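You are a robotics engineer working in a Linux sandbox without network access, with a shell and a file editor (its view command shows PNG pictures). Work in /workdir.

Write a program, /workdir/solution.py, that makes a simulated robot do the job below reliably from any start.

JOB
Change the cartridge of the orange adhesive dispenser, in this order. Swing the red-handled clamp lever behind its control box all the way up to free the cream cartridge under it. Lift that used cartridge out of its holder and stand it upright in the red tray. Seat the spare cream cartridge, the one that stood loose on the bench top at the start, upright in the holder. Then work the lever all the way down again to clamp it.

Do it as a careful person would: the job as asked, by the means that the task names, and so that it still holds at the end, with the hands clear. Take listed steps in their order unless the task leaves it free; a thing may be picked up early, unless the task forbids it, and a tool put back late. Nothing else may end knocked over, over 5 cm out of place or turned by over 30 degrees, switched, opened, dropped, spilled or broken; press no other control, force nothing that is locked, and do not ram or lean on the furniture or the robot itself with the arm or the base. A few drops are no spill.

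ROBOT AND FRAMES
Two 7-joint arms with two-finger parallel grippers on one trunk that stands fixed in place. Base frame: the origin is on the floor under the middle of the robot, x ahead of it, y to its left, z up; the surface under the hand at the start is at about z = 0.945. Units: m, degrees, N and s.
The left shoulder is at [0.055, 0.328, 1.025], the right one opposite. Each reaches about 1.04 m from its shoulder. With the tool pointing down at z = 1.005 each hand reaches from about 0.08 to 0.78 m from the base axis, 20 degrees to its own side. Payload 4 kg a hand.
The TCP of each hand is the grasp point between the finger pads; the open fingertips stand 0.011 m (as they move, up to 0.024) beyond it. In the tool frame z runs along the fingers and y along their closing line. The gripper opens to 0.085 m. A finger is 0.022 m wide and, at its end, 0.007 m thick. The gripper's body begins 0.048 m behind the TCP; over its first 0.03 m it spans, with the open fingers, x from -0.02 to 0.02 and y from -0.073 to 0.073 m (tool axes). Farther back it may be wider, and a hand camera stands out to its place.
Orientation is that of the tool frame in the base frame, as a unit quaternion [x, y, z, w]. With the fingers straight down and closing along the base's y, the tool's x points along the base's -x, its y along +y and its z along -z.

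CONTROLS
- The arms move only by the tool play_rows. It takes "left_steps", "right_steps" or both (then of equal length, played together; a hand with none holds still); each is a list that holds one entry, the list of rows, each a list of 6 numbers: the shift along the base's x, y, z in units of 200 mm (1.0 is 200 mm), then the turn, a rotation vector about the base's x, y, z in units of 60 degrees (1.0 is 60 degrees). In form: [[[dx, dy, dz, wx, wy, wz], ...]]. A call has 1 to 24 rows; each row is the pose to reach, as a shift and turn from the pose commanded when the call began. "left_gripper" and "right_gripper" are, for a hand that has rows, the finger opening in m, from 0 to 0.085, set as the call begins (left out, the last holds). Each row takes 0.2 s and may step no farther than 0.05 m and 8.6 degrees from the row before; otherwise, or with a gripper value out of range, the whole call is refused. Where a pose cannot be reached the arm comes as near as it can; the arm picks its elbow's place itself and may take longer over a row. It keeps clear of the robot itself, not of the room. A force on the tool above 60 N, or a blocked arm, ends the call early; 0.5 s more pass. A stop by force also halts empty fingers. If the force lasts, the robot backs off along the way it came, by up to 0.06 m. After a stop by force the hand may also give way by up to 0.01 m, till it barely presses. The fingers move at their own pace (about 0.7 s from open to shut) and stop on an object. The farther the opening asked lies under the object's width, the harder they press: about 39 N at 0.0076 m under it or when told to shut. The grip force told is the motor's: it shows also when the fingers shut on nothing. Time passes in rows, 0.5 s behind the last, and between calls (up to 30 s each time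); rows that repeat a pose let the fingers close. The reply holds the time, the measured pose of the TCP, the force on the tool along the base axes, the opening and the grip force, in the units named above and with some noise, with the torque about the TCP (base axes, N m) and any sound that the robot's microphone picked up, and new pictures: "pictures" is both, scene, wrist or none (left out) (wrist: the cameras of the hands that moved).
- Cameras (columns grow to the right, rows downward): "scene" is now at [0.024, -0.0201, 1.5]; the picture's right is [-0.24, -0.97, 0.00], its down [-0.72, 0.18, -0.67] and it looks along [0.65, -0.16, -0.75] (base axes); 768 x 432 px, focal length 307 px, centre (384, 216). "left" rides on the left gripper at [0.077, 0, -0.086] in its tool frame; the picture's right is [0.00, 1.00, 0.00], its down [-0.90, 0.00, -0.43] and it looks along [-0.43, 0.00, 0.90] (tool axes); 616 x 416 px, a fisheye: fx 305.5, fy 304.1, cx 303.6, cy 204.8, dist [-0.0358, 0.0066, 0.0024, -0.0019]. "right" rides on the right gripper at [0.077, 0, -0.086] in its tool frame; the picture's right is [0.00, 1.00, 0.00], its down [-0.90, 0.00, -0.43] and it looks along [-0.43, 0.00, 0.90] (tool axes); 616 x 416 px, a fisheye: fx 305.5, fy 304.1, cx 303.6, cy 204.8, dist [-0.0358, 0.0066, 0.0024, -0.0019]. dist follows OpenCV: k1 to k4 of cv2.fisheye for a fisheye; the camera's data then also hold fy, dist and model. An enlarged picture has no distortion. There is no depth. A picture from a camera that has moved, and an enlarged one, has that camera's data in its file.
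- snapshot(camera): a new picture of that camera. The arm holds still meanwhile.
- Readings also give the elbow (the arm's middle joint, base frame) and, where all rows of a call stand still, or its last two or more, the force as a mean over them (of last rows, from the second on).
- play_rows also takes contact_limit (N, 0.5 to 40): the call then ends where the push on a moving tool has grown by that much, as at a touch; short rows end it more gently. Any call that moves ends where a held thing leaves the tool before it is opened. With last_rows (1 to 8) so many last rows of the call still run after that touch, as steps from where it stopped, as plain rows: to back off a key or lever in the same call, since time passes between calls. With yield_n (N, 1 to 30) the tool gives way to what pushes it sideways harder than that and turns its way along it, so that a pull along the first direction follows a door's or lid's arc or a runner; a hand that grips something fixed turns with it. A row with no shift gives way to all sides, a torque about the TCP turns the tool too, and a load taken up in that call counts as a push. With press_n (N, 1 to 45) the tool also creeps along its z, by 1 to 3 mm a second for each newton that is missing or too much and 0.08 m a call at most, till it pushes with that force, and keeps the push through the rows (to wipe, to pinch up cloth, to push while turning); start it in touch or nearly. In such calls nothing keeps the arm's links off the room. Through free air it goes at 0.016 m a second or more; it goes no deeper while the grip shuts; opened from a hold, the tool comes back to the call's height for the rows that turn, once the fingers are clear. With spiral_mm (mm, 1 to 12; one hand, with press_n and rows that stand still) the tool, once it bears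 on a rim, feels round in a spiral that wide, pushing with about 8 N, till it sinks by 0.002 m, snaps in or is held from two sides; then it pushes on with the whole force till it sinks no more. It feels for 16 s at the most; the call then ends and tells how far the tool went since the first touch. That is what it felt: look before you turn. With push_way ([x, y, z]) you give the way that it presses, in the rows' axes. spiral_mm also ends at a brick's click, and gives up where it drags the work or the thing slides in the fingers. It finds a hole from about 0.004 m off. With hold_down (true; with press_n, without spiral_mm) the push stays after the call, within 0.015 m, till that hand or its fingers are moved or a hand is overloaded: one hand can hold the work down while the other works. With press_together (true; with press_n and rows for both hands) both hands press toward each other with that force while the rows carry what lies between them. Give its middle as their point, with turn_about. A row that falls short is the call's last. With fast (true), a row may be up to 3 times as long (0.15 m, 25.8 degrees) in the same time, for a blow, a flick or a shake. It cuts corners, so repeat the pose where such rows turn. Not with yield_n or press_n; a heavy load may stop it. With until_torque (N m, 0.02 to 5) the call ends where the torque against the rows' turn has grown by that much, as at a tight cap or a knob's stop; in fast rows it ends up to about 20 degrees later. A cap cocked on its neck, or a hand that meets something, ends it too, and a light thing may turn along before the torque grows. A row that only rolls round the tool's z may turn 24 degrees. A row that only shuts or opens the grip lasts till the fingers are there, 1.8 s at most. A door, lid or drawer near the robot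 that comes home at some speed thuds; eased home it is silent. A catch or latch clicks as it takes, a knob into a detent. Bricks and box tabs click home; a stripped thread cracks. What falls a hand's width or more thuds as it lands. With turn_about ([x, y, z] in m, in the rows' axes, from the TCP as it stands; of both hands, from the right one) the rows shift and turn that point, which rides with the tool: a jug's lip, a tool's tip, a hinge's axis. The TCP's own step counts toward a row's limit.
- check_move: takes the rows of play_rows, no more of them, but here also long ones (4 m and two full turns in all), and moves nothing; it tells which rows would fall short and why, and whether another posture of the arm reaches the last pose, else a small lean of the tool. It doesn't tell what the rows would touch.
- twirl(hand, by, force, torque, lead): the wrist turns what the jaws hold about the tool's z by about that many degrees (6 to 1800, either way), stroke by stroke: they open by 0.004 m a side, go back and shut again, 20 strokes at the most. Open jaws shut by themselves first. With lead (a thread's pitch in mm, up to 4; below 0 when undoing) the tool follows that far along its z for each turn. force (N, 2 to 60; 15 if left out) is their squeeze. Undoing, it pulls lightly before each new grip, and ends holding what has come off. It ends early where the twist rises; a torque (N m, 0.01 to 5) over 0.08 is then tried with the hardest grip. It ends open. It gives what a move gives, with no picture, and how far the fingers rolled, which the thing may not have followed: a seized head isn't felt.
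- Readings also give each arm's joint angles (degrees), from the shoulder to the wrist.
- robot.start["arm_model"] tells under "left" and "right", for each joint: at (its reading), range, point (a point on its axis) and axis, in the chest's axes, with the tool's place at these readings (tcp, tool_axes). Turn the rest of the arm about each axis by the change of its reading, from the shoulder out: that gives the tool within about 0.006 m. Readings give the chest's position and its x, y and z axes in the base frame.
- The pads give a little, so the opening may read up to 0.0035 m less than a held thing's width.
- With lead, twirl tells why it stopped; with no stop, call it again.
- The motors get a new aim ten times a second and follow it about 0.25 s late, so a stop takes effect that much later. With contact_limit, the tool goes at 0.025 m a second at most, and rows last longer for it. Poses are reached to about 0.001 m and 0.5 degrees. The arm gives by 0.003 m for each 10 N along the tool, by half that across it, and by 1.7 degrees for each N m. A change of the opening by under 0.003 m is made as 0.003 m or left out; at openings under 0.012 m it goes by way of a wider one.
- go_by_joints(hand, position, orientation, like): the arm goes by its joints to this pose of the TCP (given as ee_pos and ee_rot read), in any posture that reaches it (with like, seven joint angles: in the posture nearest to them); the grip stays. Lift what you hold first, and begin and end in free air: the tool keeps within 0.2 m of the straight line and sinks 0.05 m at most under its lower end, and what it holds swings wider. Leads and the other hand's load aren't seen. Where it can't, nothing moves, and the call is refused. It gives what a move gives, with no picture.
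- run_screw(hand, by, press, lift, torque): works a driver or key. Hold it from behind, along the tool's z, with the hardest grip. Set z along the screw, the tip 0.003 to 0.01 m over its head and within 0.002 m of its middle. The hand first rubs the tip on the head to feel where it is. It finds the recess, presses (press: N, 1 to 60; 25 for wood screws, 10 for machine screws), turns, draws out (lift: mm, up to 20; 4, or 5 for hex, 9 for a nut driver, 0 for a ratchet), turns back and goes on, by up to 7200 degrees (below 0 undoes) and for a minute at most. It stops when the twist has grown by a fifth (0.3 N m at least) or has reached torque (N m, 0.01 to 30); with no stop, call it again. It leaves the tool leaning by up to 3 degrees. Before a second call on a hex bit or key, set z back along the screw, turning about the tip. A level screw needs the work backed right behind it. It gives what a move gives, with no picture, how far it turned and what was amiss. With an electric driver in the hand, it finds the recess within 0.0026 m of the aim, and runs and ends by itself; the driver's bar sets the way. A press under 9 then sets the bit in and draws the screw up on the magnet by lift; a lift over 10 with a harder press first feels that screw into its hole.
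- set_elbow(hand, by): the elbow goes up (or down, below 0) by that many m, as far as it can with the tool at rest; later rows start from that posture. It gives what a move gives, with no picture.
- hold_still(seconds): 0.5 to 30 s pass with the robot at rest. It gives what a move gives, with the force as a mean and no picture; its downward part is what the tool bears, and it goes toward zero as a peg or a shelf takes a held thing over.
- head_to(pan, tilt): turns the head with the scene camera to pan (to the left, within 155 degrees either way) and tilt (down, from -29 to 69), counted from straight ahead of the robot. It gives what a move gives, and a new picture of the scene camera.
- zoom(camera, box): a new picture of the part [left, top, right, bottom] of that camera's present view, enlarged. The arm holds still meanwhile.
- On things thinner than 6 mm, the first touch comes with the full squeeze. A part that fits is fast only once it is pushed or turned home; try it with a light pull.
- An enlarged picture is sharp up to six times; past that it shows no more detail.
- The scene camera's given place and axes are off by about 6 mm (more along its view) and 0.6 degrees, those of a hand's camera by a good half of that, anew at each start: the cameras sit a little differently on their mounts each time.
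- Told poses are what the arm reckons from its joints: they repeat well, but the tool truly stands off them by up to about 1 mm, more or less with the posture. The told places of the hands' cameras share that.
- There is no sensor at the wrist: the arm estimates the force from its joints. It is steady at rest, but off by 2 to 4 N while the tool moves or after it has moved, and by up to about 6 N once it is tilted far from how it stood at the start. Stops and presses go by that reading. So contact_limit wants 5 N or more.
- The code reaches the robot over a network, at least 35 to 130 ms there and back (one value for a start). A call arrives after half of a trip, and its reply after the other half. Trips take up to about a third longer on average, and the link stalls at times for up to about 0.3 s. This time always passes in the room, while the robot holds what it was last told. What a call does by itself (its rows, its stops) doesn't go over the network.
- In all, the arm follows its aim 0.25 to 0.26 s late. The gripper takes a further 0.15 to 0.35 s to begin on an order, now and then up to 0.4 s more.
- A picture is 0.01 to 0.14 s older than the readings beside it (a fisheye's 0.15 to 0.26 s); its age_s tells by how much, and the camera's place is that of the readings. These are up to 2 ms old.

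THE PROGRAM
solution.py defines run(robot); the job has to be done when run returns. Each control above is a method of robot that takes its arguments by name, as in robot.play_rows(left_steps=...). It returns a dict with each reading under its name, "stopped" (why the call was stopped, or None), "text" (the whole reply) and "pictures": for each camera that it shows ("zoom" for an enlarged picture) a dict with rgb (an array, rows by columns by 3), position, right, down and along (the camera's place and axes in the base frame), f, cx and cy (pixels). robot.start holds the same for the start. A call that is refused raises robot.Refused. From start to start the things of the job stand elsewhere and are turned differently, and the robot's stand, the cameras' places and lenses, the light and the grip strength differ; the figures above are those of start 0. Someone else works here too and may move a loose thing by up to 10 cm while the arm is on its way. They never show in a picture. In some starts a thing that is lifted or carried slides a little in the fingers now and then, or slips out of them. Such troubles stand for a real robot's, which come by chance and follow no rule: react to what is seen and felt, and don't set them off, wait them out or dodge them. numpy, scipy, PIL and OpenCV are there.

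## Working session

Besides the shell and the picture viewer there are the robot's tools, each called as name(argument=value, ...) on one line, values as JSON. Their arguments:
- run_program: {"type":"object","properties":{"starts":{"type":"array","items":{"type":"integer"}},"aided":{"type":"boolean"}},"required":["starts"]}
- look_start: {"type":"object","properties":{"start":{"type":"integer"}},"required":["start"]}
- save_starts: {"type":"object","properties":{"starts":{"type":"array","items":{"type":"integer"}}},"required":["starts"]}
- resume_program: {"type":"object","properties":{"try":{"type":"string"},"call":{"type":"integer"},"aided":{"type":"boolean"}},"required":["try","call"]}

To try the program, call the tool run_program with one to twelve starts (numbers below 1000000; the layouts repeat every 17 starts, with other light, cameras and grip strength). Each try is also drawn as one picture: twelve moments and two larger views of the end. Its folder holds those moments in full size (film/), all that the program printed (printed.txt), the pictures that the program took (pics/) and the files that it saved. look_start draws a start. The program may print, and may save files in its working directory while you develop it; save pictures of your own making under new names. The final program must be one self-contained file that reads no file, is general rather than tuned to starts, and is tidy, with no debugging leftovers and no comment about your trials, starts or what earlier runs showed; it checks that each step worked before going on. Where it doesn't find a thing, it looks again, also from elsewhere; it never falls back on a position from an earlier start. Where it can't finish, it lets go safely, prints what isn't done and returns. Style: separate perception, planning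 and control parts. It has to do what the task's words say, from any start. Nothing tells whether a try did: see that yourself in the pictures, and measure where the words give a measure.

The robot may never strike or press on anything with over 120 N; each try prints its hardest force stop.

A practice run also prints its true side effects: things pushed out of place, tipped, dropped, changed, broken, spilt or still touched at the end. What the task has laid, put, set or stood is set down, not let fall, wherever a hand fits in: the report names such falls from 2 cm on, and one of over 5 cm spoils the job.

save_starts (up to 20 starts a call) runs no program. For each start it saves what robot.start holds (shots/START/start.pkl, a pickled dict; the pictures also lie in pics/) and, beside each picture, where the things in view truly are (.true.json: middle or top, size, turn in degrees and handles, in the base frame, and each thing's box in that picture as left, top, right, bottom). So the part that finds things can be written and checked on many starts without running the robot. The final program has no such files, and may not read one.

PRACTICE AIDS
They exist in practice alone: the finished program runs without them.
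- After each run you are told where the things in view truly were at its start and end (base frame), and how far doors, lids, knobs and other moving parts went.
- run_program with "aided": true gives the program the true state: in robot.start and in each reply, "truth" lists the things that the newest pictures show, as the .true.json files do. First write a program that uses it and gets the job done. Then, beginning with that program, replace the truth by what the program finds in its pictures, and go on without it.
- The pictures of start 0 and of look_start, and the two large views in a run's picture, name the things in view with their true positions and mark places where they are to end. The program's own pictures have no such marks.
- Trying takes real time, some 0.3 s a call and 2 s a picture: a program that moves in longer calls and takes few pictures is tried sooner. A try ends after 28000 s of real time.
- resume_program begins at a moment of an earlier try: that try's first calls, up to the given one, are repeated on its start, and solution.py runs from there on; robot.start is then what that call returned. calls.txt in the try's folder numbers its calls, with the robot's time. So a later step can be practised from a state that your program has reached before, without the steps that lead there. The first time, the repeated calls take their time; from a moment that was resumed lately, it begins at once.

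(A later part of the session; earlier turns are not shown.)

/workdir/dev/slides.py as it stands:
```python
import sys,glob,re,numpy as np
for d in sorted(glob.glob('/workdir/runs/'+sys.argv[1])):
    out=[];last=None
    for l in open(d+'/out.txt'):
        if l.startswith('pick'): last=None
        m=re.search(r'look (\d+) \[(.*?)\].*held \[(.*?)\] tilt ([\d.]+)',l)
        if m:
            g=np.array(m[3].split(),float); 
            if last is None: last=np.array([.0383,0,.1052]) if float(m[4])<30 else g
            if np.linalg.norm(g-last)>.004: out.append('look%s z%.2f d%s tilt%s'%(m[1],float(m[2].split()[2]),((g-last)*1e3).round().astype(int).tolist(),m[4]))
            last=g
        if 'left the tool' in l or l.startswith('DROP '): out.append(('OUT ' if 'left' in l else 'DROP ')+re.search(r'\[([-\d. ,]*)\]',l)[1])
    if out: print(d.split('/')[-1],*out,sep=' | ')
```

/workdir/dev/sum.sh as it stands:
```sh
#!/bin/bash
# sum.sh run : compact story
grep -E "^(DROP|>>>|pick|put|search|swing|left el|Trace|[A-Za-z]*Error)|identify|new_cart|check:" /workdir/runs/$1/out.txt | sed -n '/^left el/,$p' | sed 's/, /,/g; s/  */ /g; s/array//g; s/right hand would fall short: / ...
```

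run_program(starts=[105,112,113,114,115,116,117,118,119,120,121,122])

```text
start 105: the program ran to its end; ended at 186 s after 131 calls; force stops 0; side effects: none; picture: runs/019_start105/film.png
truly, at the start (base frame, m): adhesive coupling lever middle [0.644, -0.083, 1.05], turned to 100.1 degrees (shut 0.0, open 103.0); adhesive cartridge middle [0.66, -0.07, 0.953], turned -90.0 degrees; hold tray top [0.262, 0.067, 0.864], turned -134.0 degrees; adhesive cartridge middle [0.343, -0.167, 0.932], turned 173.0 degrees; adhesive holder top [0.66, -0.07, 0.88], turned -90.0 degrees; curing plate heat dial middle [0.309, -0.33, 0.902], turned to -0.0 degrees (shut 0.0, open 180.0); adhesive dispenser dose button middle [0.42, -0.125, 0.915], slid to -0.0 (shut 0.0, open 0.005); adhesive turntable middle [0.56, 0.12, 0.929], turned to 0.0 degrees (shut 0.0, open 360.0); adhesive dispenser power switch middle [0.419, -0.045, 0.908], turned to 90.0 degrees (shut 0.0, open 90.0); pleating machine crank middle [0.53, 0.665, 1.026], turned to 0.0 degrees (shut 0.0, open 360.0); filter end cap middle [0.29, -0.604, 0.867], turned 90.0 degrees; parts tray middle [0.262, 0.067, 0.88], turned -134.0 degrees; pleat pack middle [0.491, -0.641, 0.915], turned 90.0 degrees; pleating roller carriage middle [0.53, 0.68, 0.938], slid to -0.0 (shut 0.0, open 0.012); pleating roller middle [0.53, 0.68, 0.938], turned to 0.0 degrees (shut 0.0, open 360.0)
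truly, at the end (base frame, m): adhesive coupling lever middle [0.644, -0.083, 1.05], turned to 100.1 degrees (shut 0.0, open 103.0); adhesive cartridge middle [0.262, 0.068, 0.936], turned -75.0 degrees; hold tray top [0.262, 0.067, 0.864], turned -134.0 degrees; adhesive cartridge middle [0.66, -0.069, 0.952], turned 180.0 degrees; adhesive holder top [0.66, -0.07, 0.88], turned -90.0 degrees; adhesive dispenser dose button middle [0.42, -0.125, 0.915], slid to -0.0 (shut 0.0, open 0.005); curing plate heat dial middle [0.309, -0.33, 0.902], turned to -0.0 degrees (shut 0.0, open 180.0); adhesive dispenser power switch middle [0.419, -0.045, 0.908], turned to 90.0 degrees (shut 0.0, open 90.0)
truly, parts that move: adhesive coupling lever turns from 0 (shut) to 103 (open) degrees: 100.1 at the start, -0 to 100.1 on the way, 100.1 at the end; curing plate heat dial turns from 0 (shut) to 180 (open) degrees: -0 at the start, -0 to -0 on the way, -0 at the end; adhesive dispenser dose button slides from 0 (shut) to 5 (open) mm: -0 at the start, -0 to -0 on the way, -0 at the end; adhesive turntable turns from 0 (shut) to 360 (open) degrees: 0 at the start, 0 to 0 on the way, 0 at the end; adhesive dispenser power switch turns from 0 (shut) to 90 (open) degrees: 90 at the start, 90 to 90 on the way, 90 at the end; pleating machine crank turns from 0 (shut) to 360 (open) degrees: 0 at the start, 0 to 0 on the way, 0 at the end; pleating roller carriage slides from 0 (shut) to 12 (open) mm: -0 at the start, -0 to -0 on the way, -0 at the end; pleating roller turns from 0 (shut) to 360 (open) degrees: 0 at the start, 0 to 0 on the way, 0 at the end
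The cartridge is changed and clamped.

start 112: the program ran to its end; ended at 177 s after 131 calls; force stops 0; side effects: none; picture: runs/019_start112/film.png
truly, at the start (base frame, m): adhesive coupling lever middle [0.644, -0.033, 1.05], turned to 100.1 degrees (shut 0.0, open 103.0); adhesive cartridge middle [0.66, -0.02, 0.953], turned -90.0 degrees; hold tray top [0.287, 0.298, 0.864], turned 64.0 degrees; adhesive cartridge middle [0.215, -0.05, 0.932], turned -147.0 degrees; adhesive holder top [0.66, -0.02, 0.88], turned -90.0 degrees; curing plate heat dial middle [0.309, -0.28, 0.902], turned to -0.0 degrees (shut 0.0, open 180.0); parts tray middle [0.287, 0.298, 0.88], turned 64.0 degrees; adhesive turntable middle [0.56, 0.17, 0.929], turned to 0.0 degrees (shut 0.0, open 360.0); adhesive dispenser dose button middle [0.42, -0.075, 0.915], slid to -0.0 (shut 0.0, open 0.005); pleat pack middle [0.491, -0.591, 0.915], turned 90.0 degrees; filter end cap middle [0.345, -0.59, 0.867], turned 90.0 degrees; adhesive dispenser power switch middle [0.419, 0.005, 0.908], turned to 90.0 degrees (shut 0.0, open 90.0); pleating machine crank middle [0.53, 0.715, 1.026], turned to 0.0 degrees (shut 0.0, open 360.0)
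truly, at the end (base frame, m): adhesive coupling lever middle [0.644, -0.033, 1.05], turned to 100.1 degrees (shut 0.0, open 103.0); adhesive cartridge middle [0.288, 0.297, 0.936], turned -66.0 degrees; hold tray top [0.287, 0.298, 0.864], turned 64.0 degrees; adhesive cartridge middle [0.662, -0.02, 0.952], turned 180.0 degrees; adhesive holder top [0.66, -0.02, 0.88], turned -90.0 degrees; curing plate heat dial middle [0.309, -0.28, 0.902], turned to -0.0 degrees (shut 0.0, open 180.0); adhesive dispenser dose button middle [0.42, -0.075, 0.915], slid to -0.0 (shut 0.0, open 0.005); adhesive dispenser power switch middle [0.419, 0.005, 0.908], turned to 90.0 degrees (shut 0.0, open 90.0)
truly, parts that move: adhesive coupling lever turns from 0 (shut) to 103 (open) degrees: 100.1 at the start, -0 to 100.1 on the way, 100.1 at the end; curing plate heat dial turns from 0 (shut) to 180 (open) degrees: -0 at the start, -0 to -0 on the way, -0 at the end; adhesive turntable turns from 0 (shut) to 360 (open) degrees: 0 at the start, 0 to 0 on the way, 0 at the end; adhesive dispenser dose button slides from 0 (shut) to 5 (open) mm: -0 at the start, -0 to -0 on the way, -0 at the end; adhesive dispenser power switch turns from 0 (shut) to 90 (open) degrees: 90 at the start, 90 to 90 on the way, 90 at the end; pleating machine crank turns from 0 (shut) to 360 (open) degrees: 0 at the start, 0 to 0 on the way, 0 at the end
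The cartridge is changed and clamped.

start 113: the program ran to its end; ended at 191 s after 131 calls; force stops 0; side effects: none; picture: runs/019_start113/film.png
truly, at the start (base frame, m): adhesive coupling lever middle [0.644, -0.083, 1.05], turned to 100.1 degrees (shut 0.0, open 103.0); adhesive cartridge middle [0.66, -0.07, 0.953], turned -90.0 degrees; hold tray top [0.276, 0.176, 0.864], turned 120.0 degrees; adhesive cartridge middle [0.263, -0.114, 0.932], turned 105.0 degrees; adhesive holder top [0.66, -0.07, 0.88], turned -90.0 degrees; curing plate heat dial middle [0.309, -0.33, 0.902], turned to -0.0 degrees (shut 0.0, open 180.0); adhesive dispenser dose button middle [0.42, -0.125, 0.915], slid to -0.0 (shut 0.0, open 0.005); parts tray middle [0.276, 0.176, 0.88], turned 120.0 degrees; adhesive turntable middle [0.56, 0.12, 0.929], turned to 0.0 degrees (shut 0.0, open 360.0); adhesive dispenser power switch middle [0.419, -0.045, 0.908], turned to 90.0 degrees (shut 0.0, open 90.0); pleating machine crank middle [0.53, 0.665, 1.026], turned to 0.0 degrees (shut 0.0, open 360.0); pleat pack middle [0.491, -0.641, 0.915], turned 90.0 degrees; filter end cap middle [0.335, -0.64, 0.867], turned 90.0 degrees; pleating roller middle [0.53, 0.68, 0.938], turned to 0.0 degrees (shut 0.0, open 360.0); pleating roller carriage middle [0.53, 0.68, 0.938], slid to -0.0 (shut 0.0, open 0.012)
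truly, at the end (base frame, m): adhesive coupling lever middle [0.644, -0.083, 1.05], turned to 100.1 degrees (shut 0.0, open 103.0); adhesive cartridge middle [0.273, 0.174, 0.936], turned -71.0 degrees; hold tray top [0.276, 0.176, 0.864], turned 120.0 degrees; adhesive cartridge middle [0.66, -0.07, 0.952], turned 90.0 degrees; adhesive holder top [0.66, -0.07, 0.88], turned -90.0 degrees; adhesive dispenser dose button middle [0.42, -0.125, 0.915], slid to -0.0 (shut 0.0, open 0.005); curing plate heat dial middle [0.309, -0.33, 0.902], turned to -0.0 degrees (shut 0.0, open 180.0); adhesive dispenser power switch middle [0.419, -0.045, 0.908], turned to 90.0 degrees (shut 0.0, open 90.0)
truly, parts that move: adhesive coupling lever turns from 0 (shut) to 103 (open) degrees: 100.1 at the start, -0 to 100.1 on the way, 100.1 at the end; curing plate heat dial turns from 0 (shut) to 180 (open) degrees: -0 at the start, -0 to -0 on the way, -0 at the end; adhesive dispenser dose button slides from 0 (shut) to 5 (open) mm: -0 at the start, -0 to -0 on the way, -0 at the end; adhesive turntable turns from 0 (shut) to 360 (open) degrees: 0 at the start, 0 to 0 on the way, 0 at the end; adhesive dispenser power switch turns from 0 (shut) to 90 (open) degrees: 90 at the start, 90 to 90 on the way, 90 at the end; pleating machine crank turns from 0 (shut) to 360 (open) degrees: 0 at the start, 0 to 0 on the way, 0 at the end; pleating roller turns from 0 (shut) to 360 (open) degrees: 0 at the start, 0 to 0 on the way, 0 at the end; pleating roller carriage slides from 0 (shut) to 12 (open) mm: -0 at the start, -0 to -0 on the way, -0 at the end
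The cartridge is changed and clamped.

start 114: the program ran to its end; ended at 211 s after 131 calls; force stops 0; side effects: none; picture: runs/019_start114/film.png
truly, at the start (base frame, m): adhesive coupling lever middle [0.644, -0.083, 1.05], turned to 100.1 degrees (shut 0.0, open 103.0); adhesive cartridge middle [0.66, -0.07, 0.953], turned -90.0 degrees; hold tray top [0.254, 0.292, 0.864], turned -87.0 degrees; adhesive cartridge middle [0.252, -0.114, 0.932], turned 14.0 degrees; adhesive holder top [0.66, -0.07, 0.88], turned -90.0 degrees; curing plate heat dial middle [0.309, -0.33, 0.902], turned to -0.0 degrees (shut 0.0, open 180.0); parts tray middle [0.254, 0.292, 0.88], turned -87.0 degrees; adhesive dispenser dose button middle [0.42, -0.125, 0.915], slid to -0.0 (shut 0.0, open 0.005); adhesive turntable middle [0.56, 0.12, 0.929], turned to 0.0 degrees (shut 0.0, open 360.0); adhesive dispenser power switch middle [0.419, -0.045, 0.908], turned to 90.0 degrees (shut 0.0, open 90.0); pleating machine crank middle [0.53, 0.665, 1.026], turned to 0.0 degrees (shut 0.0, open 360.0); pleat pack middle [0.491, -0.641, 0.915], turned 90.0 degrees; filter end cap middle [0.255, -0.64, 0.867], turned 90.0 degrees; pleating roller middle [0.53, 0.68, 0.938], turned to 0.0 degrees (shut 0.0, open 360.0); pleating roller carriage middle [0.53, 0.68, 0.938], slid to -0.0 (shut 0.0, open 0.012)
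truly, at the end (base frame, m): adhesive coupling lever middle [0.644, -0.083, 1.05], turned to 100.1 degrees (shut 0.0, open 103.0); adhesive cartridge middle [0.255, 0.292, 0.936], turned -66.0 degrees; hold tray top [0.254, 0.292, 0.864], turned -87.0 degrees; adhesive cartridge middle [0.66, -0.07, 0.952], turned 0.0 degrees; adhesive holder top [0.66, -0.07, 0.88], turned -90.0 degrees; adhesive dispenser dose button middle [0.42, -0.125, 0.915], slid to -0.0 (shut 0.0, open 0.005); curing plate heat dial middle [0.309, -0.33, 0.902], turned to -0.0 degrees (shut 0.0, open 180.0); adhesive dispenser power switch middle [0.419, -0.045, 0.908], turned to 90.0 degrees (shut 0.0, open 90.0)
truly, parts that move: adhesive coupling lever turns from 0 (shut) to 103 (open) degrees: 100.1 at the start, -0 to 100.1 on the way, 100.1 at the end; curing plate heat dial turns from 0 (shut) to 180 (open) degrees: -0 at the start, -0 to -0 on the way, -0 at the end; adhesive dispenser dose button slides from 0 (shut) to 5 (open) mm: -0 at the start, -0 to -0 on the way, -0 at the end; adhesive turntable turns from 0 (shut) to 360 (open) degrees: 0 at the start, 0 to 0 on the way, 0 at the end; adhesive dispenser power switch turns from 0 (shut) to 90 (open) degrees: 90 at the start, 90 to 90 on the way, 90 at the end; pleating machine crank turns from 0 (shut) to 360 (open) degrees: 0 at the start, 0 to 0 on the way, 0 at the end; pleating roller turns from 0 (shut) to 360 (open) degrees: 0 at the start, 0 to 0 on the way, 0 at the end; pleating roller carriage slides from 0 (shut) to 12 (open) mm: -0 at the start, -0 to -0 on the way, -0 at the end
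The cartridge is changed and clamped.

start 115: the program ran to its end; ended at 193 s after 131 calls; force stops 0; side effects: none; picture: runs/019_start115/film.png
truly, at the start (base frame, m): adhesive coupling lever middle [0.694, -0.033, 1.05], turned to 100.1 degrees (shut 0.0, open 103.0); adhesive cartridge middle [0.71, -0.02, 0.953], turned -90.0 degrees; hold tray top [0.377, 0.184, 0.864], turned 77.0 degrees; adhesive cartridge middle [0.277, -0.074, 0.932], turned -92.0 degrees; curing plate heat dial middle [0.359, -0.28, 0.902], turned to -0.0 degrees (shut 0.0, open 180.0); parts tray middle [0.377, 0.184, 0.88], turned 77.0 degrees; adhesive dispenser dose button middle [0.47, -0.075, 0.915], slid to -0.0 (shut 0.0, open 0.005); adhesive turntable middle [0.61, 0.17, 0.929], turned to 0.0 degrees (shut 0.0, open 360.0); pleat pack middle [0.541, -0.591, 0.915], turned 90.0 degrees; filter end cap middle [0.307, -0.59, 0.867], turned 90.0 degrees; adhesive dispenser power switch middle [0.469, 0.005, 0.908], turned to 90.0 degrees (shut 0.0, open 90.0); pleating machine crank middle [0.58, 0.715, 1.026], turned to 0.0 degrees (shut 0.0, open 360.0)
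truly, at the end (base frame, m): adhesive coupling lever middle [0.694, -0.033, 1.05], turned to 100.1 degrees (shut 0.0, open 103.0); adhesive cartridge middle [0.377, 0.183, 0.936], turned -72.0 degrees; hold tray top [0.377, 0.184, 0.864], turned 77.0 degrees; adhesive cartridge middle [0.71, -0.02, 0.952], turned -90.0 degrees; curing plate heat dial middle [0.359, -0.28, 0.902], turned to -0.0 degrees (shut 0.0, open 180.0); adhesive dispenser dose button middle [0.47, -0.075, 0.915], slid to -0.0 (shut 0.0, open 0.005); adhesive dispenser power switch middle [0.469, 0.005, 0.908], turned to 90.0 degrees (shut 0.0, open 90.0)
truly, parts that move: adhesive coupling lever turns from 0 (shut) to 103 (open) degrees: 100.1 at the start, -0 to 100.1 on the way, 100.1 at the end; curing plate heat dial turns from 0 (shut) to 180 (open) degrees: -0 at the start, -0 to -0 on the way, -0 at the end; adhesive dispenser dose button slides from 0 (shut) to 5 (open) mm: -0 at the start, -0 to -0 on the way, -0 at the end; adhesive turntable turns from 0 (shut) to 360 (open) degrees: 0 at the start, 0 to 0 on the way, 0 at the end; adhesive dispenser power switch turns from 0 (shut) to 90 (open) degrees: 90 at the start, 90 to 90 on the way, 90 at the end; pleating machine crank turns from 0 (shut) to 360 (open) degrees: 0 at the start, 0 to 0 on the way, 0 at the end
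The cartridge is changed and clamped.

start 116: the program ran to its end; ended at 219 s after 141 calls; force stops 0; side effects: none; picture: runs/019_start116/film.png
truly, at the start (base frame, m): adhesive coupling lever middle [0.694, -0.083, 1.05], turned to 100.1 degrees (shut 0.0, open 103.0); adhesive cartridge middle [0.71, -0.07, 0.953], turned -90.0 degrees; hold tray top [0.297, 0.006, 0.864], turned 11.0 degrees; adhesive cartridge middle [0.383, -0.164, 0.932], turned -144.0 degrees; curing plate heat dial middle [0.359, -0.33, 0.902], turned to -0.0 degrees (shut 0.0, open 180.0); adhesive dispenser dose button middle [0.47, -0.125, 0.915], slid to -0.0 (shut 0.0, open 0.005); adhesive dispenser power switch middle [0.469, -0.045, 0.908], turned to 90.0 degrees (shut 0.0, open 90.0); adhesive turntable middle [0.61, 0.12, 0.929], turned to 0.0 degrees (shut 0.0, open 360.0); pleating machine crank middle [0.58, 0.665, 1.026], turned to 0.0 degrees (shut 0.0, open 360.0); pleat pack middle [0.541, -0.641, 0.915], turned 90.0 degrees; filter end cap middle [0.28, -0.64, 0.867], turned 90.0 degrees; parts tray middle [0.297, 0.006, 0.88], turned 11.0 degrees; pleating roller middle [0.58, 0.68, 0.938], turned to 0.0 degrees (shut 0.0, open 360.0); pleating roller carriage middle [0.58, 0.68, 0.938], slid to -0.0 (shut 0.0, open 0.012)
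truly, at the end (base frame, m): adhesive coupling lever middle [0.694, -0.083, 1.05], turned to 100.1 degrees (shut 0.0, open 103.0); adhesive cartridge middle [0.298, 0.007, 0.936], turned -79.0 degrees; hold tray top [0.297, 0.006, 0.864], turned 11.0 degrees; adhesive cartridge middle [0.711, -0.07, 0.952], turned 180.0 degrees; curing plate heat dial middle [0.359, -0.33, 0.902], turned to -0.0 degrees (shut 0.0, open 180.0); adhesive dispenser dose button middle [0.47, -0.125, 0.915], slid to -0.0 (shut 0.0, open 0.005); adhesive dispenser power switch middle [0.469, -0.045, 0.908], turned to 90.0 degrees (shut 0.0, open 90.0); parts tray middle [0.297, 0.006, 0.88], turned 11.0 degrees
truly, parts that move: adhesive coupling lever turns from 0 (shut) to 103 (open) degrees: 100.1 at the start, 0 to 100.1 on the way, 100.1 at the end; curing plate heat dial turns from 0 (shut) to 180 (open) degrees: -0 at the start, -0 to -0 on the way, -0 at the end; adhesive dispenser dose button slides from 0 (shut) to 5 (open) mm: -0 at the start, -0 to -0 on the way, -0 at the end; adhesive dispenser power switch turns from 0 (shut) to 90 (open) degrees: 90 at the start, 90 to 90 on the way, 90 at the end; adhesive turntable turns from 0 (shut) to 360 (open) degrees: 0 at the start, 0 to 0 on the way, 0 at the end; pleating machine crank turns from 0 (shut) to 360 (open) degrees: 0 at the start, 0 to 0 on the way, 0 at the end; pleating roller turns from 0 (shut) to 360 (open) degrees: 0 at the start, 0 to 0 on the way, 0 at the end; pleating roller carriage slides from 0 (shut) to 12 (open) mm: -0 at the start, -0 to -0 on the way, -0 at the end
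The cartridge is changed and clamped.

start 117: the program ran to its end; ended at 197 s after 131 calls; force stops 0; side effects: none; picture: runs/019_start117/film.png
truly, at the start (base frame, m): adhesive coupling lever middle [0.694, -0.033, 1.05], turned to 100.1 degrees (shut 0.0, open 103.0); adhesive cartridge middle [0.71, -0.02, 0.953], turned -90.0 degrees; hold tray top [0.372, 0.111, 0.864], turned -76.0 degrees; adhesive cartridge middle [0.433, -0.115, 0.932], turned 103.0 degrees; adhesive holder top [0.71, -0.02, 0.88], turned -90.0 degrees; curing plate heat dial middle [0.359, -0.28, 0.902], turned to -0.0 degrees (shut 0.0, open 180.0); parts tray middle [0.372, 0.111, 0.88], turned -76.0 degrees; adhesive dispenser dose button middle [0.47, -0.075, 0.915], slid to -0.0 (shut 0.0, open 0.005); adhesive turntable middle [0.61, 0.17, 0.929], turned to 0.0 degrees (shut 0.0, open 360.0); filter end cap middle [0.395, -0.59, 0.867], turned 90.0 degrees; pleat pack middle [0.541, -0.591, 0.915], turned 90.0 degrees; adhesive dispenser power switch middle [0.469, 0.005, 0.908], turned to 90.0 degrees (shut 0.0, open 90.0); pleating machine crank middle [0.58, 0.715, 1.026], turned to 0.0 degrees (shut 0.0, open 360.0)
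truly, at the end (base frame, m): adhesive coupling lever middle [0.694, -0.033, 1.05], turned to 100.1 degrees (shut 0.0, open 103.0); adhesive cartridge middle [0.372, 0.111, 0.936], turned -76.0 degrees; hold tray top [0.372, 0.111, 0.864], turned -76.0 degrees; adhesive cartridge middle [0.71, -0.019, 0.952], turned 90.0 degrees; adhesive holder top [0.71, -0.02, 0.88], turned -90.0 degrees; curing plate heat dial middle [0.359, -0.28, 0.902], turned to -0.0 degrees (shut 0.0, open 180.0); adhesive dispenser dose button middle [0.47, -0.075, 0.915], slid to -0.0 (shut 0.0, open 0.005); adhesive dispenser power switch middle [0.469, 0.005, 0.908], turned to 90.0 degrees (shut 0.0, open 90.0)
truly, parts that move: adhesive coupling lever turns from 0 (shut) to 103 (open) degrees: 100.1 at the start, -0 to 100.1 on the way, 100.1 at the end; curing plate heat dial turns from 0 (shut) to 180 (open) degrees: -0 at the start, -0 to -0 on the way, -0 at the end; adhesive dispenser dose button slides from 0 (shut) to 5 (open) mm: -0 at the start, -0 to -0 on the way, -0 at the end; adhesive turntable turns from 0 (shut) to 360 (open) degrees: 0 at the start, 0 to 0 on the way, 0 at the end; adhesive dispenser power switch turns from 0 (shut) to 90 (open) degrees: 90 at the start, 90 to 90 on the way, 90 at the end; pleating machine crank turns from 0 (shut) to 360 (open) degrees: 0 at the start, 0 to 0 on the way, 0 at the end
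The cartridge is changed and clamped.

start 118: the program ran to its end; ended at 195 s after 135 calls; force stops 0; side effects: none; picture: runs/019_start118/film.png
truly, at the start (base frame, m): adhesive coupling lever middle [0.644, -0.033, 1.05], turned to 100.1 degrees (shut 0.0, open 103.0); adhesive cartridge middle [0.66, -0.02, 0.953], turned -90.0 degrees; hold tray top [0.334, 0.322, 0.864], turned -131.0 degrees; adhesive cartridge middle [0.326, -0.078, 0.932], turned 166.0 degrees; adhesive holder top [0.66, -0.02, 0.88], turned -90.0 degrees; curing plate heat dial middle [0.309, -0.28, 0.902], turned to -0.0 degrees (shut 0.0, open 180.0); parts tray middle [0.334, 0.322, 0.88], turned -131.0 degrees; adhesive turntable middle [0.56, 0.17, 0.929], turned to 0.0 degrees (shut 0.0, open 360.0); adhesive dispenser dose button middle [0.42, -0.075, 0.915], slid to -0.0 (shut 0.0, open 0.005); pleat pack middle [0.491, -0.591, 0.915], turned 90.0 degrees; filter end cap middle [0.29, -0.562, 0.867], turned 90.0 degrees; adhesive dispenser power switch middle [0.419, 0.005, 0.908], turned to 90.0 degrees (shut 0.0, open 90.0); pleating machine crank middle [0.53, 0.715, 1.026], turned to 0.0 degrees (shut 0.0, open 360.0); filter end cap middle [0.29, -0.687, 0.867], turned 90.0 degrees
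truly, at the end (base frame, m): adhesive coupling lever middle [0.644, -0.033, 1.05], turned to 100.1 degrees (shut 0.0, open 103.0); adhesive cartridge middle [0.335, 0.323, 0.936], turned -71.0 degrees; hold tray top [0.334, 0.322, 0.864], turned -131.0 degrees; adhesive cartridge middle [0.66, -0.02, 0.952], turned 180.0 degrees; adhesive holder top [0.66, -0.02, 0.88], turned -90.0 degrees; curing plate heat dial middle [0.309, -0.28, 0.902], turned to -0.0 degrees (shut 0.0, open 180.0); adhesive dispenser dose button middle [0.42, -0.075, 0.915], slid to -0.0 (shut 0.0, open 0.005); adhesive dispenser power switch middle [0.419, 0.005, 0.908], turned to 90.0 degrees (shut 0.0, open 90.0)
truly, parts that move: adhesive coupling lever turns from 0 (shut) to 103 (open) degrees: 100.1 at the start, -0 to 100.1 on the way, 100.1 at the end; curing plate heat dial turns from 0 (shut) to 180 (open) degrees: -0 at the start, -0 to -0 on the way, -0 at the end; adhesive turntable turns from 0 (shut) to 360 (open) degrees: 0 at the start, 0 to 0 on the way, 0 at the end; adhesive dispenser dose button slides from 0 (shut) to 5 (open) mm: -0 at the start, -0 to -0 on the way, -0 at the end; adhesive dispenser power switch turns from 0 (shut) to 90 (open) degrees: 90 at the start, 90 to 90 on the way, 90 at the end; pleating machine crank turns from 0 (shut) to 360 (open) degrees: 0 at the start, 0 to 0 on the way, 0 at the end
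The cartridge is changed and clamped.

start 119: the program ran to its end; ended at 358 s after 238 calls; force stops 0; side effects: none; picture: runs/019_start119/film.png
truly, at the start (base frame, m): adhesive coupling lever middle [0.644, -0.133, 1.05], turned to 100.1 degrees (shut 0.0, open 103.0); adhesive cartridge middle [0.66, -0.12, 0.953], turned -90.0 degrees; hold tray top [0.264, 0.093, 0.864], turned -167.0 degrees; adhesive cartridge middle [0.363, -0.163, 0.932], turned 44.0 degrees; adhesive holder top [0.66, -0.12, 0.88], turned -90.0 degrees; curing plate heat dial middle [0.309, -0.38, 0.902], turned to -0.0 degrees (shut 0.0, open 180.0); adhesive dispenser dose button middle [0.42, -0.175, 0.915], slid to -0.0 (shut 0.0, open 0.005); adhesive dispenser power switch middle [0.419, -0.095, 0.908], turned to 90.0 degrees (shut 0.0, open 90.0); pleating machine crank middle [0.53, 0.615, 1.026], turned to 0.0 degrees (shut 0.0, open 360.0); parts tray middle [0.264, 0.093, 0.88], turned -167.0 degrees; adhesive turntable middle [0.56, 0.07, 0.929], turned to 0.0 degrees (shut 0.0, open 360.0); pleating roller carriage middle [0.53, 0.63, 0.938], slid to -0.0 (shut 0.0, open 0.012); pleating roller middle [0.53, 0.63, 0.938], turned to 0.0 degrees (shut 0.0, open 360.0); filter end cap middle [0.29, -0.649, 0.867], turned 90.0 degrees; pleat pack middle [0.491, -0.691, 0.915], turned 90.0 degrees
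truly, at the end (base frame, m): adhesive coupling lever middle [0.644, -0.133, 1.05], turned to 100.1 degrees (shut 0.0, open 103.0); adhesive cartridge middle [0.264, 0.095, 0.936], turned -66.0 degrees; hold tray top [0.264, 0.094, 0.864], turned -166.0 degrees; adhesive cartridge middle [0.661, -0.12, 0.952], turned 179.0 degrees; adhesive holder top [0.66, -0.12, 0.88], turned -90.0 degrees; adhesive dispenser dose button middle [0.42, -0.175, 0.915], slid to -0.0 (shut 0.0, open 0.005); adhesive dispenser power switch middle [0.419, -0.095, 0.908], turned to 90.0 degrees (shut 0.0, open 90.0); curing plate heat dial middle [0.309, -0.38, 0.902], turned to -0.0 degrees (shut 0.0, open 180.0)
truly, parts that move: adhesive coupling lever turns from 0 (shut) to 103 (open) degrees: 100.1 at the start, -0 to 100.1 on the way, 100.1 at the end; curing plate heat dial turns from 0 (shut) to 180 (open) degrees: -0 at the start, -0 to -0 on the way, -0 at the end; adhesive dispenser dose button slides from 0 (shut) to 5 (open) mm: -0 at the start, -0 to -0 on the way, -0 at the end; adhesive dispenser power switch turns from 0 (shut) to 90 (open) degrees: 90 at the start, 90 to 90 on the way, 90 at the end; pleating machine crank turns from 0 (shut) to 360 (open) degrees: 0 at the start, 0 to 0 on the way, 0 at the end; adhesive turntable turns from 0 (shut) to 360 (open) degrees: 0 at the start, 0 to 0 on the way, 0 at the end; pleating roller carriage slides from 0 (shut) to 12 (open) mm: -0 at the start, -0 to -0 on the way, -0 at the end; pleating roller turns from 0 (shut) to 360 (open) degrees: 0 at the start, 0 to 0 on the way, 0 at the end
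Setback: the cartridge slipped out of the fingers.
The cartridge is changed and clamped.

start 120: the program ran to its end; ended at 213 s after 131 calls; force stops 0; side effects: none; picture: runs/019_start120/film.png
truly, at the start (base frame, m): adhesive coupling lever middle [0.644, -0.083, 1.05], turned to 100.1 degrees (shut 0.0, open 103.0); adhesive cartridge middle [0.66, -0.07, 0.953], turned -90.0 degrees; hold tray top [0.376, 0.28, 0.864], turned 160.0 degrees; adhesive cartridge middle [0.215, -0.108, 0.932], turned 39.0 degrees; adhesive holder top [0.66, -0.07, 0.88], turned -90.0 degrees; curing plate heat dial middle [0.309, -0.33, 0.902], turned to -0.0 degrees (shut 0.0, open 180.0); parts tray middle [0.376, 0.28, 0.88], turned 160.0 degrees; adhesive dispenser dose button middle [0.42, -0.125, 0.915], slid to -0.0 (shut 0.0, open 0.005); adhesive turntable middle [0.56, 0.12, 0.929], turned to 0.0 degrees (shut 0.0, open 360.0); adhesive dispenser power switch middle [0.419, -0.045, 0.908], turned to 90.0 degrees (shut 0.0, open 90.0); pleating machine crank middle [0.53, 0.665, 1.026], turned to 0.0 degrees (shut 0.0, open 360.0); pleat pack middle [0.491, -0.641, 0.915], turned 90.0 degrees; pleating roller middle [0.53, 0.68, 0.938], turned to 0.0 degrees (shut 0.0, open 360.0); pleating roller carriage middle [0.53, 0.68, 0.938], slid to -0.0 (shut 0.0, open 0.012); filter end cap middle [0.238, -0.64, 0.867], turned 90.0 degrees
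truly, at the end (base frame, m): adhesive coupling lever middle [0.644, -0.083, 1.05], turned to 100.1 degrees (shut 0.0, open 103.0); adhesive cartridge middle [0.375, 0.281, 0.936], turned -71.0 degrees; hold tray top [0.376, 0.28, 0.864], turned 160.0 degrees; adhesive cartridge middle [0.661, -0.07, 0.952], turned 0.0 degrees; adhesive holder top [0.66, -0.07, 0.88], turned -90.0 degrees; adhesive dispenser dose button middle [0.42, -0.125, 0.915], slid to -0.0 (shut 0.0, open 0.005); curing plate heat dial middle [0.309, -0.33, 0.902], turned to -0.0 degrees (shut 0.0, open 180.0); adhesive dispenser power switch middle [0.419, -0.045, 0.908], turned to 90.0 degrees (shut 0.0, open 90.0)
truly, parts that move: adhesive coupling lever turns from 0 (shut) to 103 (open) degrees: 100.1 at the start, -0 to 100.1 on the way, 100.1 at the end; curing plate heat dial turns from 0 (shut) to 180 (open) degrees: -0 at the start, -0 to -0 on the way, -0 at the end; adhesive dispenser dose button slides from 0 (shut) to 5 (open) mm: -0 at the start, -0 to -0 on the way, -0 at the end; adhesive turntable turns from 0 (shut) to 360 (open) degrees: 0 at the start, 0 to 0 on the way, 0 at the end; adhesive dispenser power switch turns from 0 (shut) to 90 (open) degrees: 90 at the start, 90 to 90 on the way, 90 at the end; pleating machine crank turns from 0 (shut) to 360 (open) degrees: 0 at the start, 0 to 0 on the way, 0 at the end; pleating roller turns from 0 (shut) to 360 (open) degrees: 0 at the start, 0 to 0 on the way, 0 at the end; pleating roller carriage slides from 0 (shut) to 12 (open) mm: -0 at the start, -0 to -0 on the way, -0 at the end
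The cartridge is changed and clamped.

start 121: the program ran to its end; ended at 197 s after 130 calls; force stops 0; side effects: none; picture: runs/019_start121/film.png
truly, at the start (base frame, m): adhesive coupling lever middle [0.694, -0.083, 1.05], turned to 100.1 degrees (shut 0.0, open 103.0); adhesive cartridge middle [0.71, -0.07, 0.953], turned -90.0 degrees; hold tray top [0.319, 0.179, 0.864], turned -154.0 degrees; adhesive cartridge middle [0.414, -0.148, 0.932], turned -112.0 degrees; adhesive holder top [0.71, -0.07, 0.88], turned -90.0 degrees; curing plate heat dial middle [0.359, -0.33, 0.902], turned to -0.0 degrees (shut 0.0, open 180.0); parts tray middle [0.319, 0.179, 0.88], turned -154.0 degrees; adhesive dispenser dose button middle [0.47, -0.125, 0.915], slid to -0.0 (shut 0.0, open 0.005); adhesive dispenser power switch middle [0.469, -0.045, 0.908], turned to 90.0 degrees (shut 0.0, open 90.0); adhesive turntable middle [0.61, 0.12, 0.929], turned to 0.0 degrees (shut 0.0, open 360.0); pleating machine crank middle [0.58, 0.665, 1.026], turned to 0.0 degrees (shut 0.0, open 360.0); pleat pack middle [0.541, -0.641, 0.915], turned 90.0 degrees; filter end cap middle [0.288, -0.64, 0.867], turned 90.0 degrees; pleating roller carriage middle [0.58, 0.68, 0.938], slid to -0.0 (shut 0.0, open 0.012); pleating roller middle [0.58, 0.68, 0.938], turned to 0.0 degrees (shut 0.0, open 360.0)
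truly, at the end (base frame, m): adhesive coupling lever middle [0.694, -0.083, 1.05], turned to 100.1 degrees (shut 0.0, open 103.0); adhesive cartridge middle [0.319, 0.179, 0.936], turned -74.0 degrees; hold tray top [0.319, 0.179, 0.864], turned -154.0 degrees; adhesive cartridge middle [0.71, -0.071, 0.952], turned -90.0 degrees; adhesive holder top [0.71, -0.07, 0.88], turned -90.0 degrees; curing plate heat dial middle [0.359, -0.33, 0.902], turned to -0.0 degrees (shut 0.0, open 180.0); adhesive dispenser dose button middle [0.47, -0.125, 0.915], slid to -0.0 (shut 0.0, open 0.005); adhesive dispenser power switch middle [0.469, -0.045, 0.908], turned to 90.0 degrees (shut 0.0, open 90.0)
truly, parts that move: adhesive coupling lever turns from 0 (shut) to 103 (open) degrees: 100.1 at the start, -0 to 100.1 on the way, 100.1 at the end; curing plate heat dial turns from 0 (shut) to 180 (open) degrees: -0 at the start, -0 to -0 on the way, -0 at the end; adhesive dispenser dose button slides from 0 (shut) to 5 (open) mm: -0 at the start, -0 to -0 on the way, -0 at the end; adhesive dispenser power switch turns from 0 (shut) to 90 (open) degrees: 90 at the start, 90 to 90 on the way, 90 at the end; adhesive turntable turns from 0 (shut) to 360 (open) degrees: 0 at the start, 0 to 0 on the way, 0 at the end; pleating machine crank turns from 0 (shut) to 360 (open) degrees: 0 at the start, 0 to 0 on the way, 0 at the end; pleating roller carriage slides from 0 (shut) to 12 (open) mm: -0 at the start, -0 to -0 on the way, -0 at the end; pleating roller turns from 0 (shut) to 360 (open) degrees: 0 at the start, 0 to 0 on the way, 0 at the end
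The cartridge is changed and clamped.

start 122: the program ran to its end; ended at 197 s after 133 calls; force stops 0; side effects: none; picture: runs/019_start122/film.png
truly, at the start (base frame, m): adhesive coupling lever middle [0.644, -0.083, 1.05], turned to 100.1 degrees (shut 0.0, open 103.0); adhesive cartridge middle [0.66, -0.07, 0.953], turned -90.0 degrees; hold tray top [0.262, 0.067, 0.864], turned -134.0 degrees; adhesive cartridge middle [0.343, -0.167, 0.932], turned 173.0 degrees; adhesive holder top [0.66, -0.07, 0.88], turned -90.0 degrees; curing plate heat dial middle [0.309, -0.33, 0.902], turned to -0.0 degrees (shut 0.0, open 180.0); adhesive dispenser dose button middle [0.42, -0.125, 0.915], slid to -0.0 (shut 0.0, open 0.005); adhesive turntable middle [0.56, 0.12, 0.929], turned to 0.0 degrees (shut 0.0, open 360.0); adhesive dispenser power switch middle [0.419, -0.045, 0.908], turned to 90.0 degrees (shut 0.0, open 90.0); pleating machine crank middle [0.53, 0.665, 1.026], turned to 0.0 degrees (shut 0.0, open 360.0); filter end cap middle [0.29, -0.604, 0.867], turned 90.0 degrees; parts tray middle [0.262, 0.067, 0.88], turned -134.0 degrees; pleat pack middle [0.491, -0.641, 0.915], turned 90.0 degrees; pleating roller middle [0.53, 0.68, 0.938], turned to 0.0 degrees (shut 0.0, open 360.0); pleating roller carriage middle [0.53, 0.68, 0.938], slid to -0.0 (shut 0.0, open 0.012)
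truly, at the end (base frame, m): adhesive coupling lever middle [0.644, -0.083, 1.05], turned to 100.1 degrees (shut 0.0, open 103.0); adhesive cartridge middle [0.262, 0.067, 0.936], turned -74.0 degrees; hold tray top [0.262, 0.067, 0.864], turned -134.0 degrees; adhesive cartridge middle [0.66, -0.069, 0.952], turned -180.0 degrees; adhesive holder top [0.66, -0.07, 0.88], turned -90.0 degrees; adhesive dispenser dose button middle [0.42, -0.125, 0.915], slid to -0.0 (shut 0.0, open 0.005); curing plate heat dial middle [0.309, -0.33, 0.902], turned to -0.0 degrees (shut 0.0, open 180.0); adhesive dispenser power switch middle [0.419, -0.045, 0.908], turned to 90.0 degrees (shut 0.0, open 90.0)
truly, parts that move: adhesive coupling lever turns from 0 (shut) to 103 (open) degrees: 100.1 at the start, -0 to 100.1 on the way, 100.1 at the end; curing plate heat dial turns from 0 (shut) to 180 (open) degrees: -0 at the start, -0 to -0 on the way, -0 at the end; adhesive dispenser dose button slides from 0 (shut) to 5 (open) mm: -0 at the start, -0 to -0 on the way, -0 at the end; adhesive turntable turns from 0 (shut) to 360 (open) degrees: 0 at the start, 0 to 0 on the way, 0 at the end; adhesive dispenser power switch turns from 0 (shut) to 90 (open) degrees: 90 at the start, 90 to 90 on the way, 90 at the end; pleating machine crank turns from 0 (shut) to 360 (open) degrees: 0 at the start, 0 to 0 on the way, 0 at the end; pleating roller turns from 0 (shut) to 360 (open) degrees: 0 at the start, 0 to 0 on the way, 0 at the end; pleating roller carriage slides from 0 (shut) to 12 (open) mm: -0 at the start, -0 to -0 on the way, -0 at the end
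The cartridge is changed and clamped.
```

```bash
cd /workdir/dev; python slides.py '019_*'; ./sum.sh 019_start119 150 | grep -v check; grep -c check: ../runs/019_start*/out.txt | grep -v ":0"; for n in 116; do grep -E "^[a-z]|  look|update_tray|lever" ../runs/019_start$n/out.txt | cut -c1-75 | tr -s ' ' | paste -sd'|' | sed 's/\[[^]]*\]//g; s/| T//g' | tr -s ' '; done
```

```text
019_start117 | look17 z1.05 d[0, -1, 4] tilt0.9
019_start118 | look17 z1.05 d[1, 0, 6] tilt1.0
019_start119 | look10 z1.05 d[-2, 4, 39] tilt6.3 | OUT 0.3287, 0.0559, 1.2383 | look20 z1.02 d[2, -3, -4] tilt3.1 | look21 z1.19 d[6, 0, 2] tilt75.5 | look24 z1.02 d[-1, 0, 5] tilt2.5 | look25 z0.97 d[6, -1, 0] tilt0.7 | look35 z1.03 d[46, 0, -25] tilt0.2
019_start122 | look17 z1.05 d[1, 0, 7] tilt1.1
../runs/019_start116/out.txt:3
../runs/019_start119/out.txt:12
 look 0 a | look 1 a |find_loose_things| look 2 a | update_tray True 0.1s |measure_station| look 3 a | look 4 a | look 5 a |swing_lever 100| look 6 a | lever -0.10834903935921936| look 7 a | lever 100.04206106229235|pick used| look 8 a | look 9 a | look 10 a | held a | held | look 12 a | held a | update_tray True 0.0s |pick spare| look 14 a | look 15 a | look 16 a | held a | held a | held a | held a |swing_lever 0| look 21 a | lever 99.96591361931067| look 22 a | lever -0.21995269242346072|free_hand|go_home| look 23 a | update_tray True 0.0s | look 24 a |withdraw|free_hand|go_home
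```

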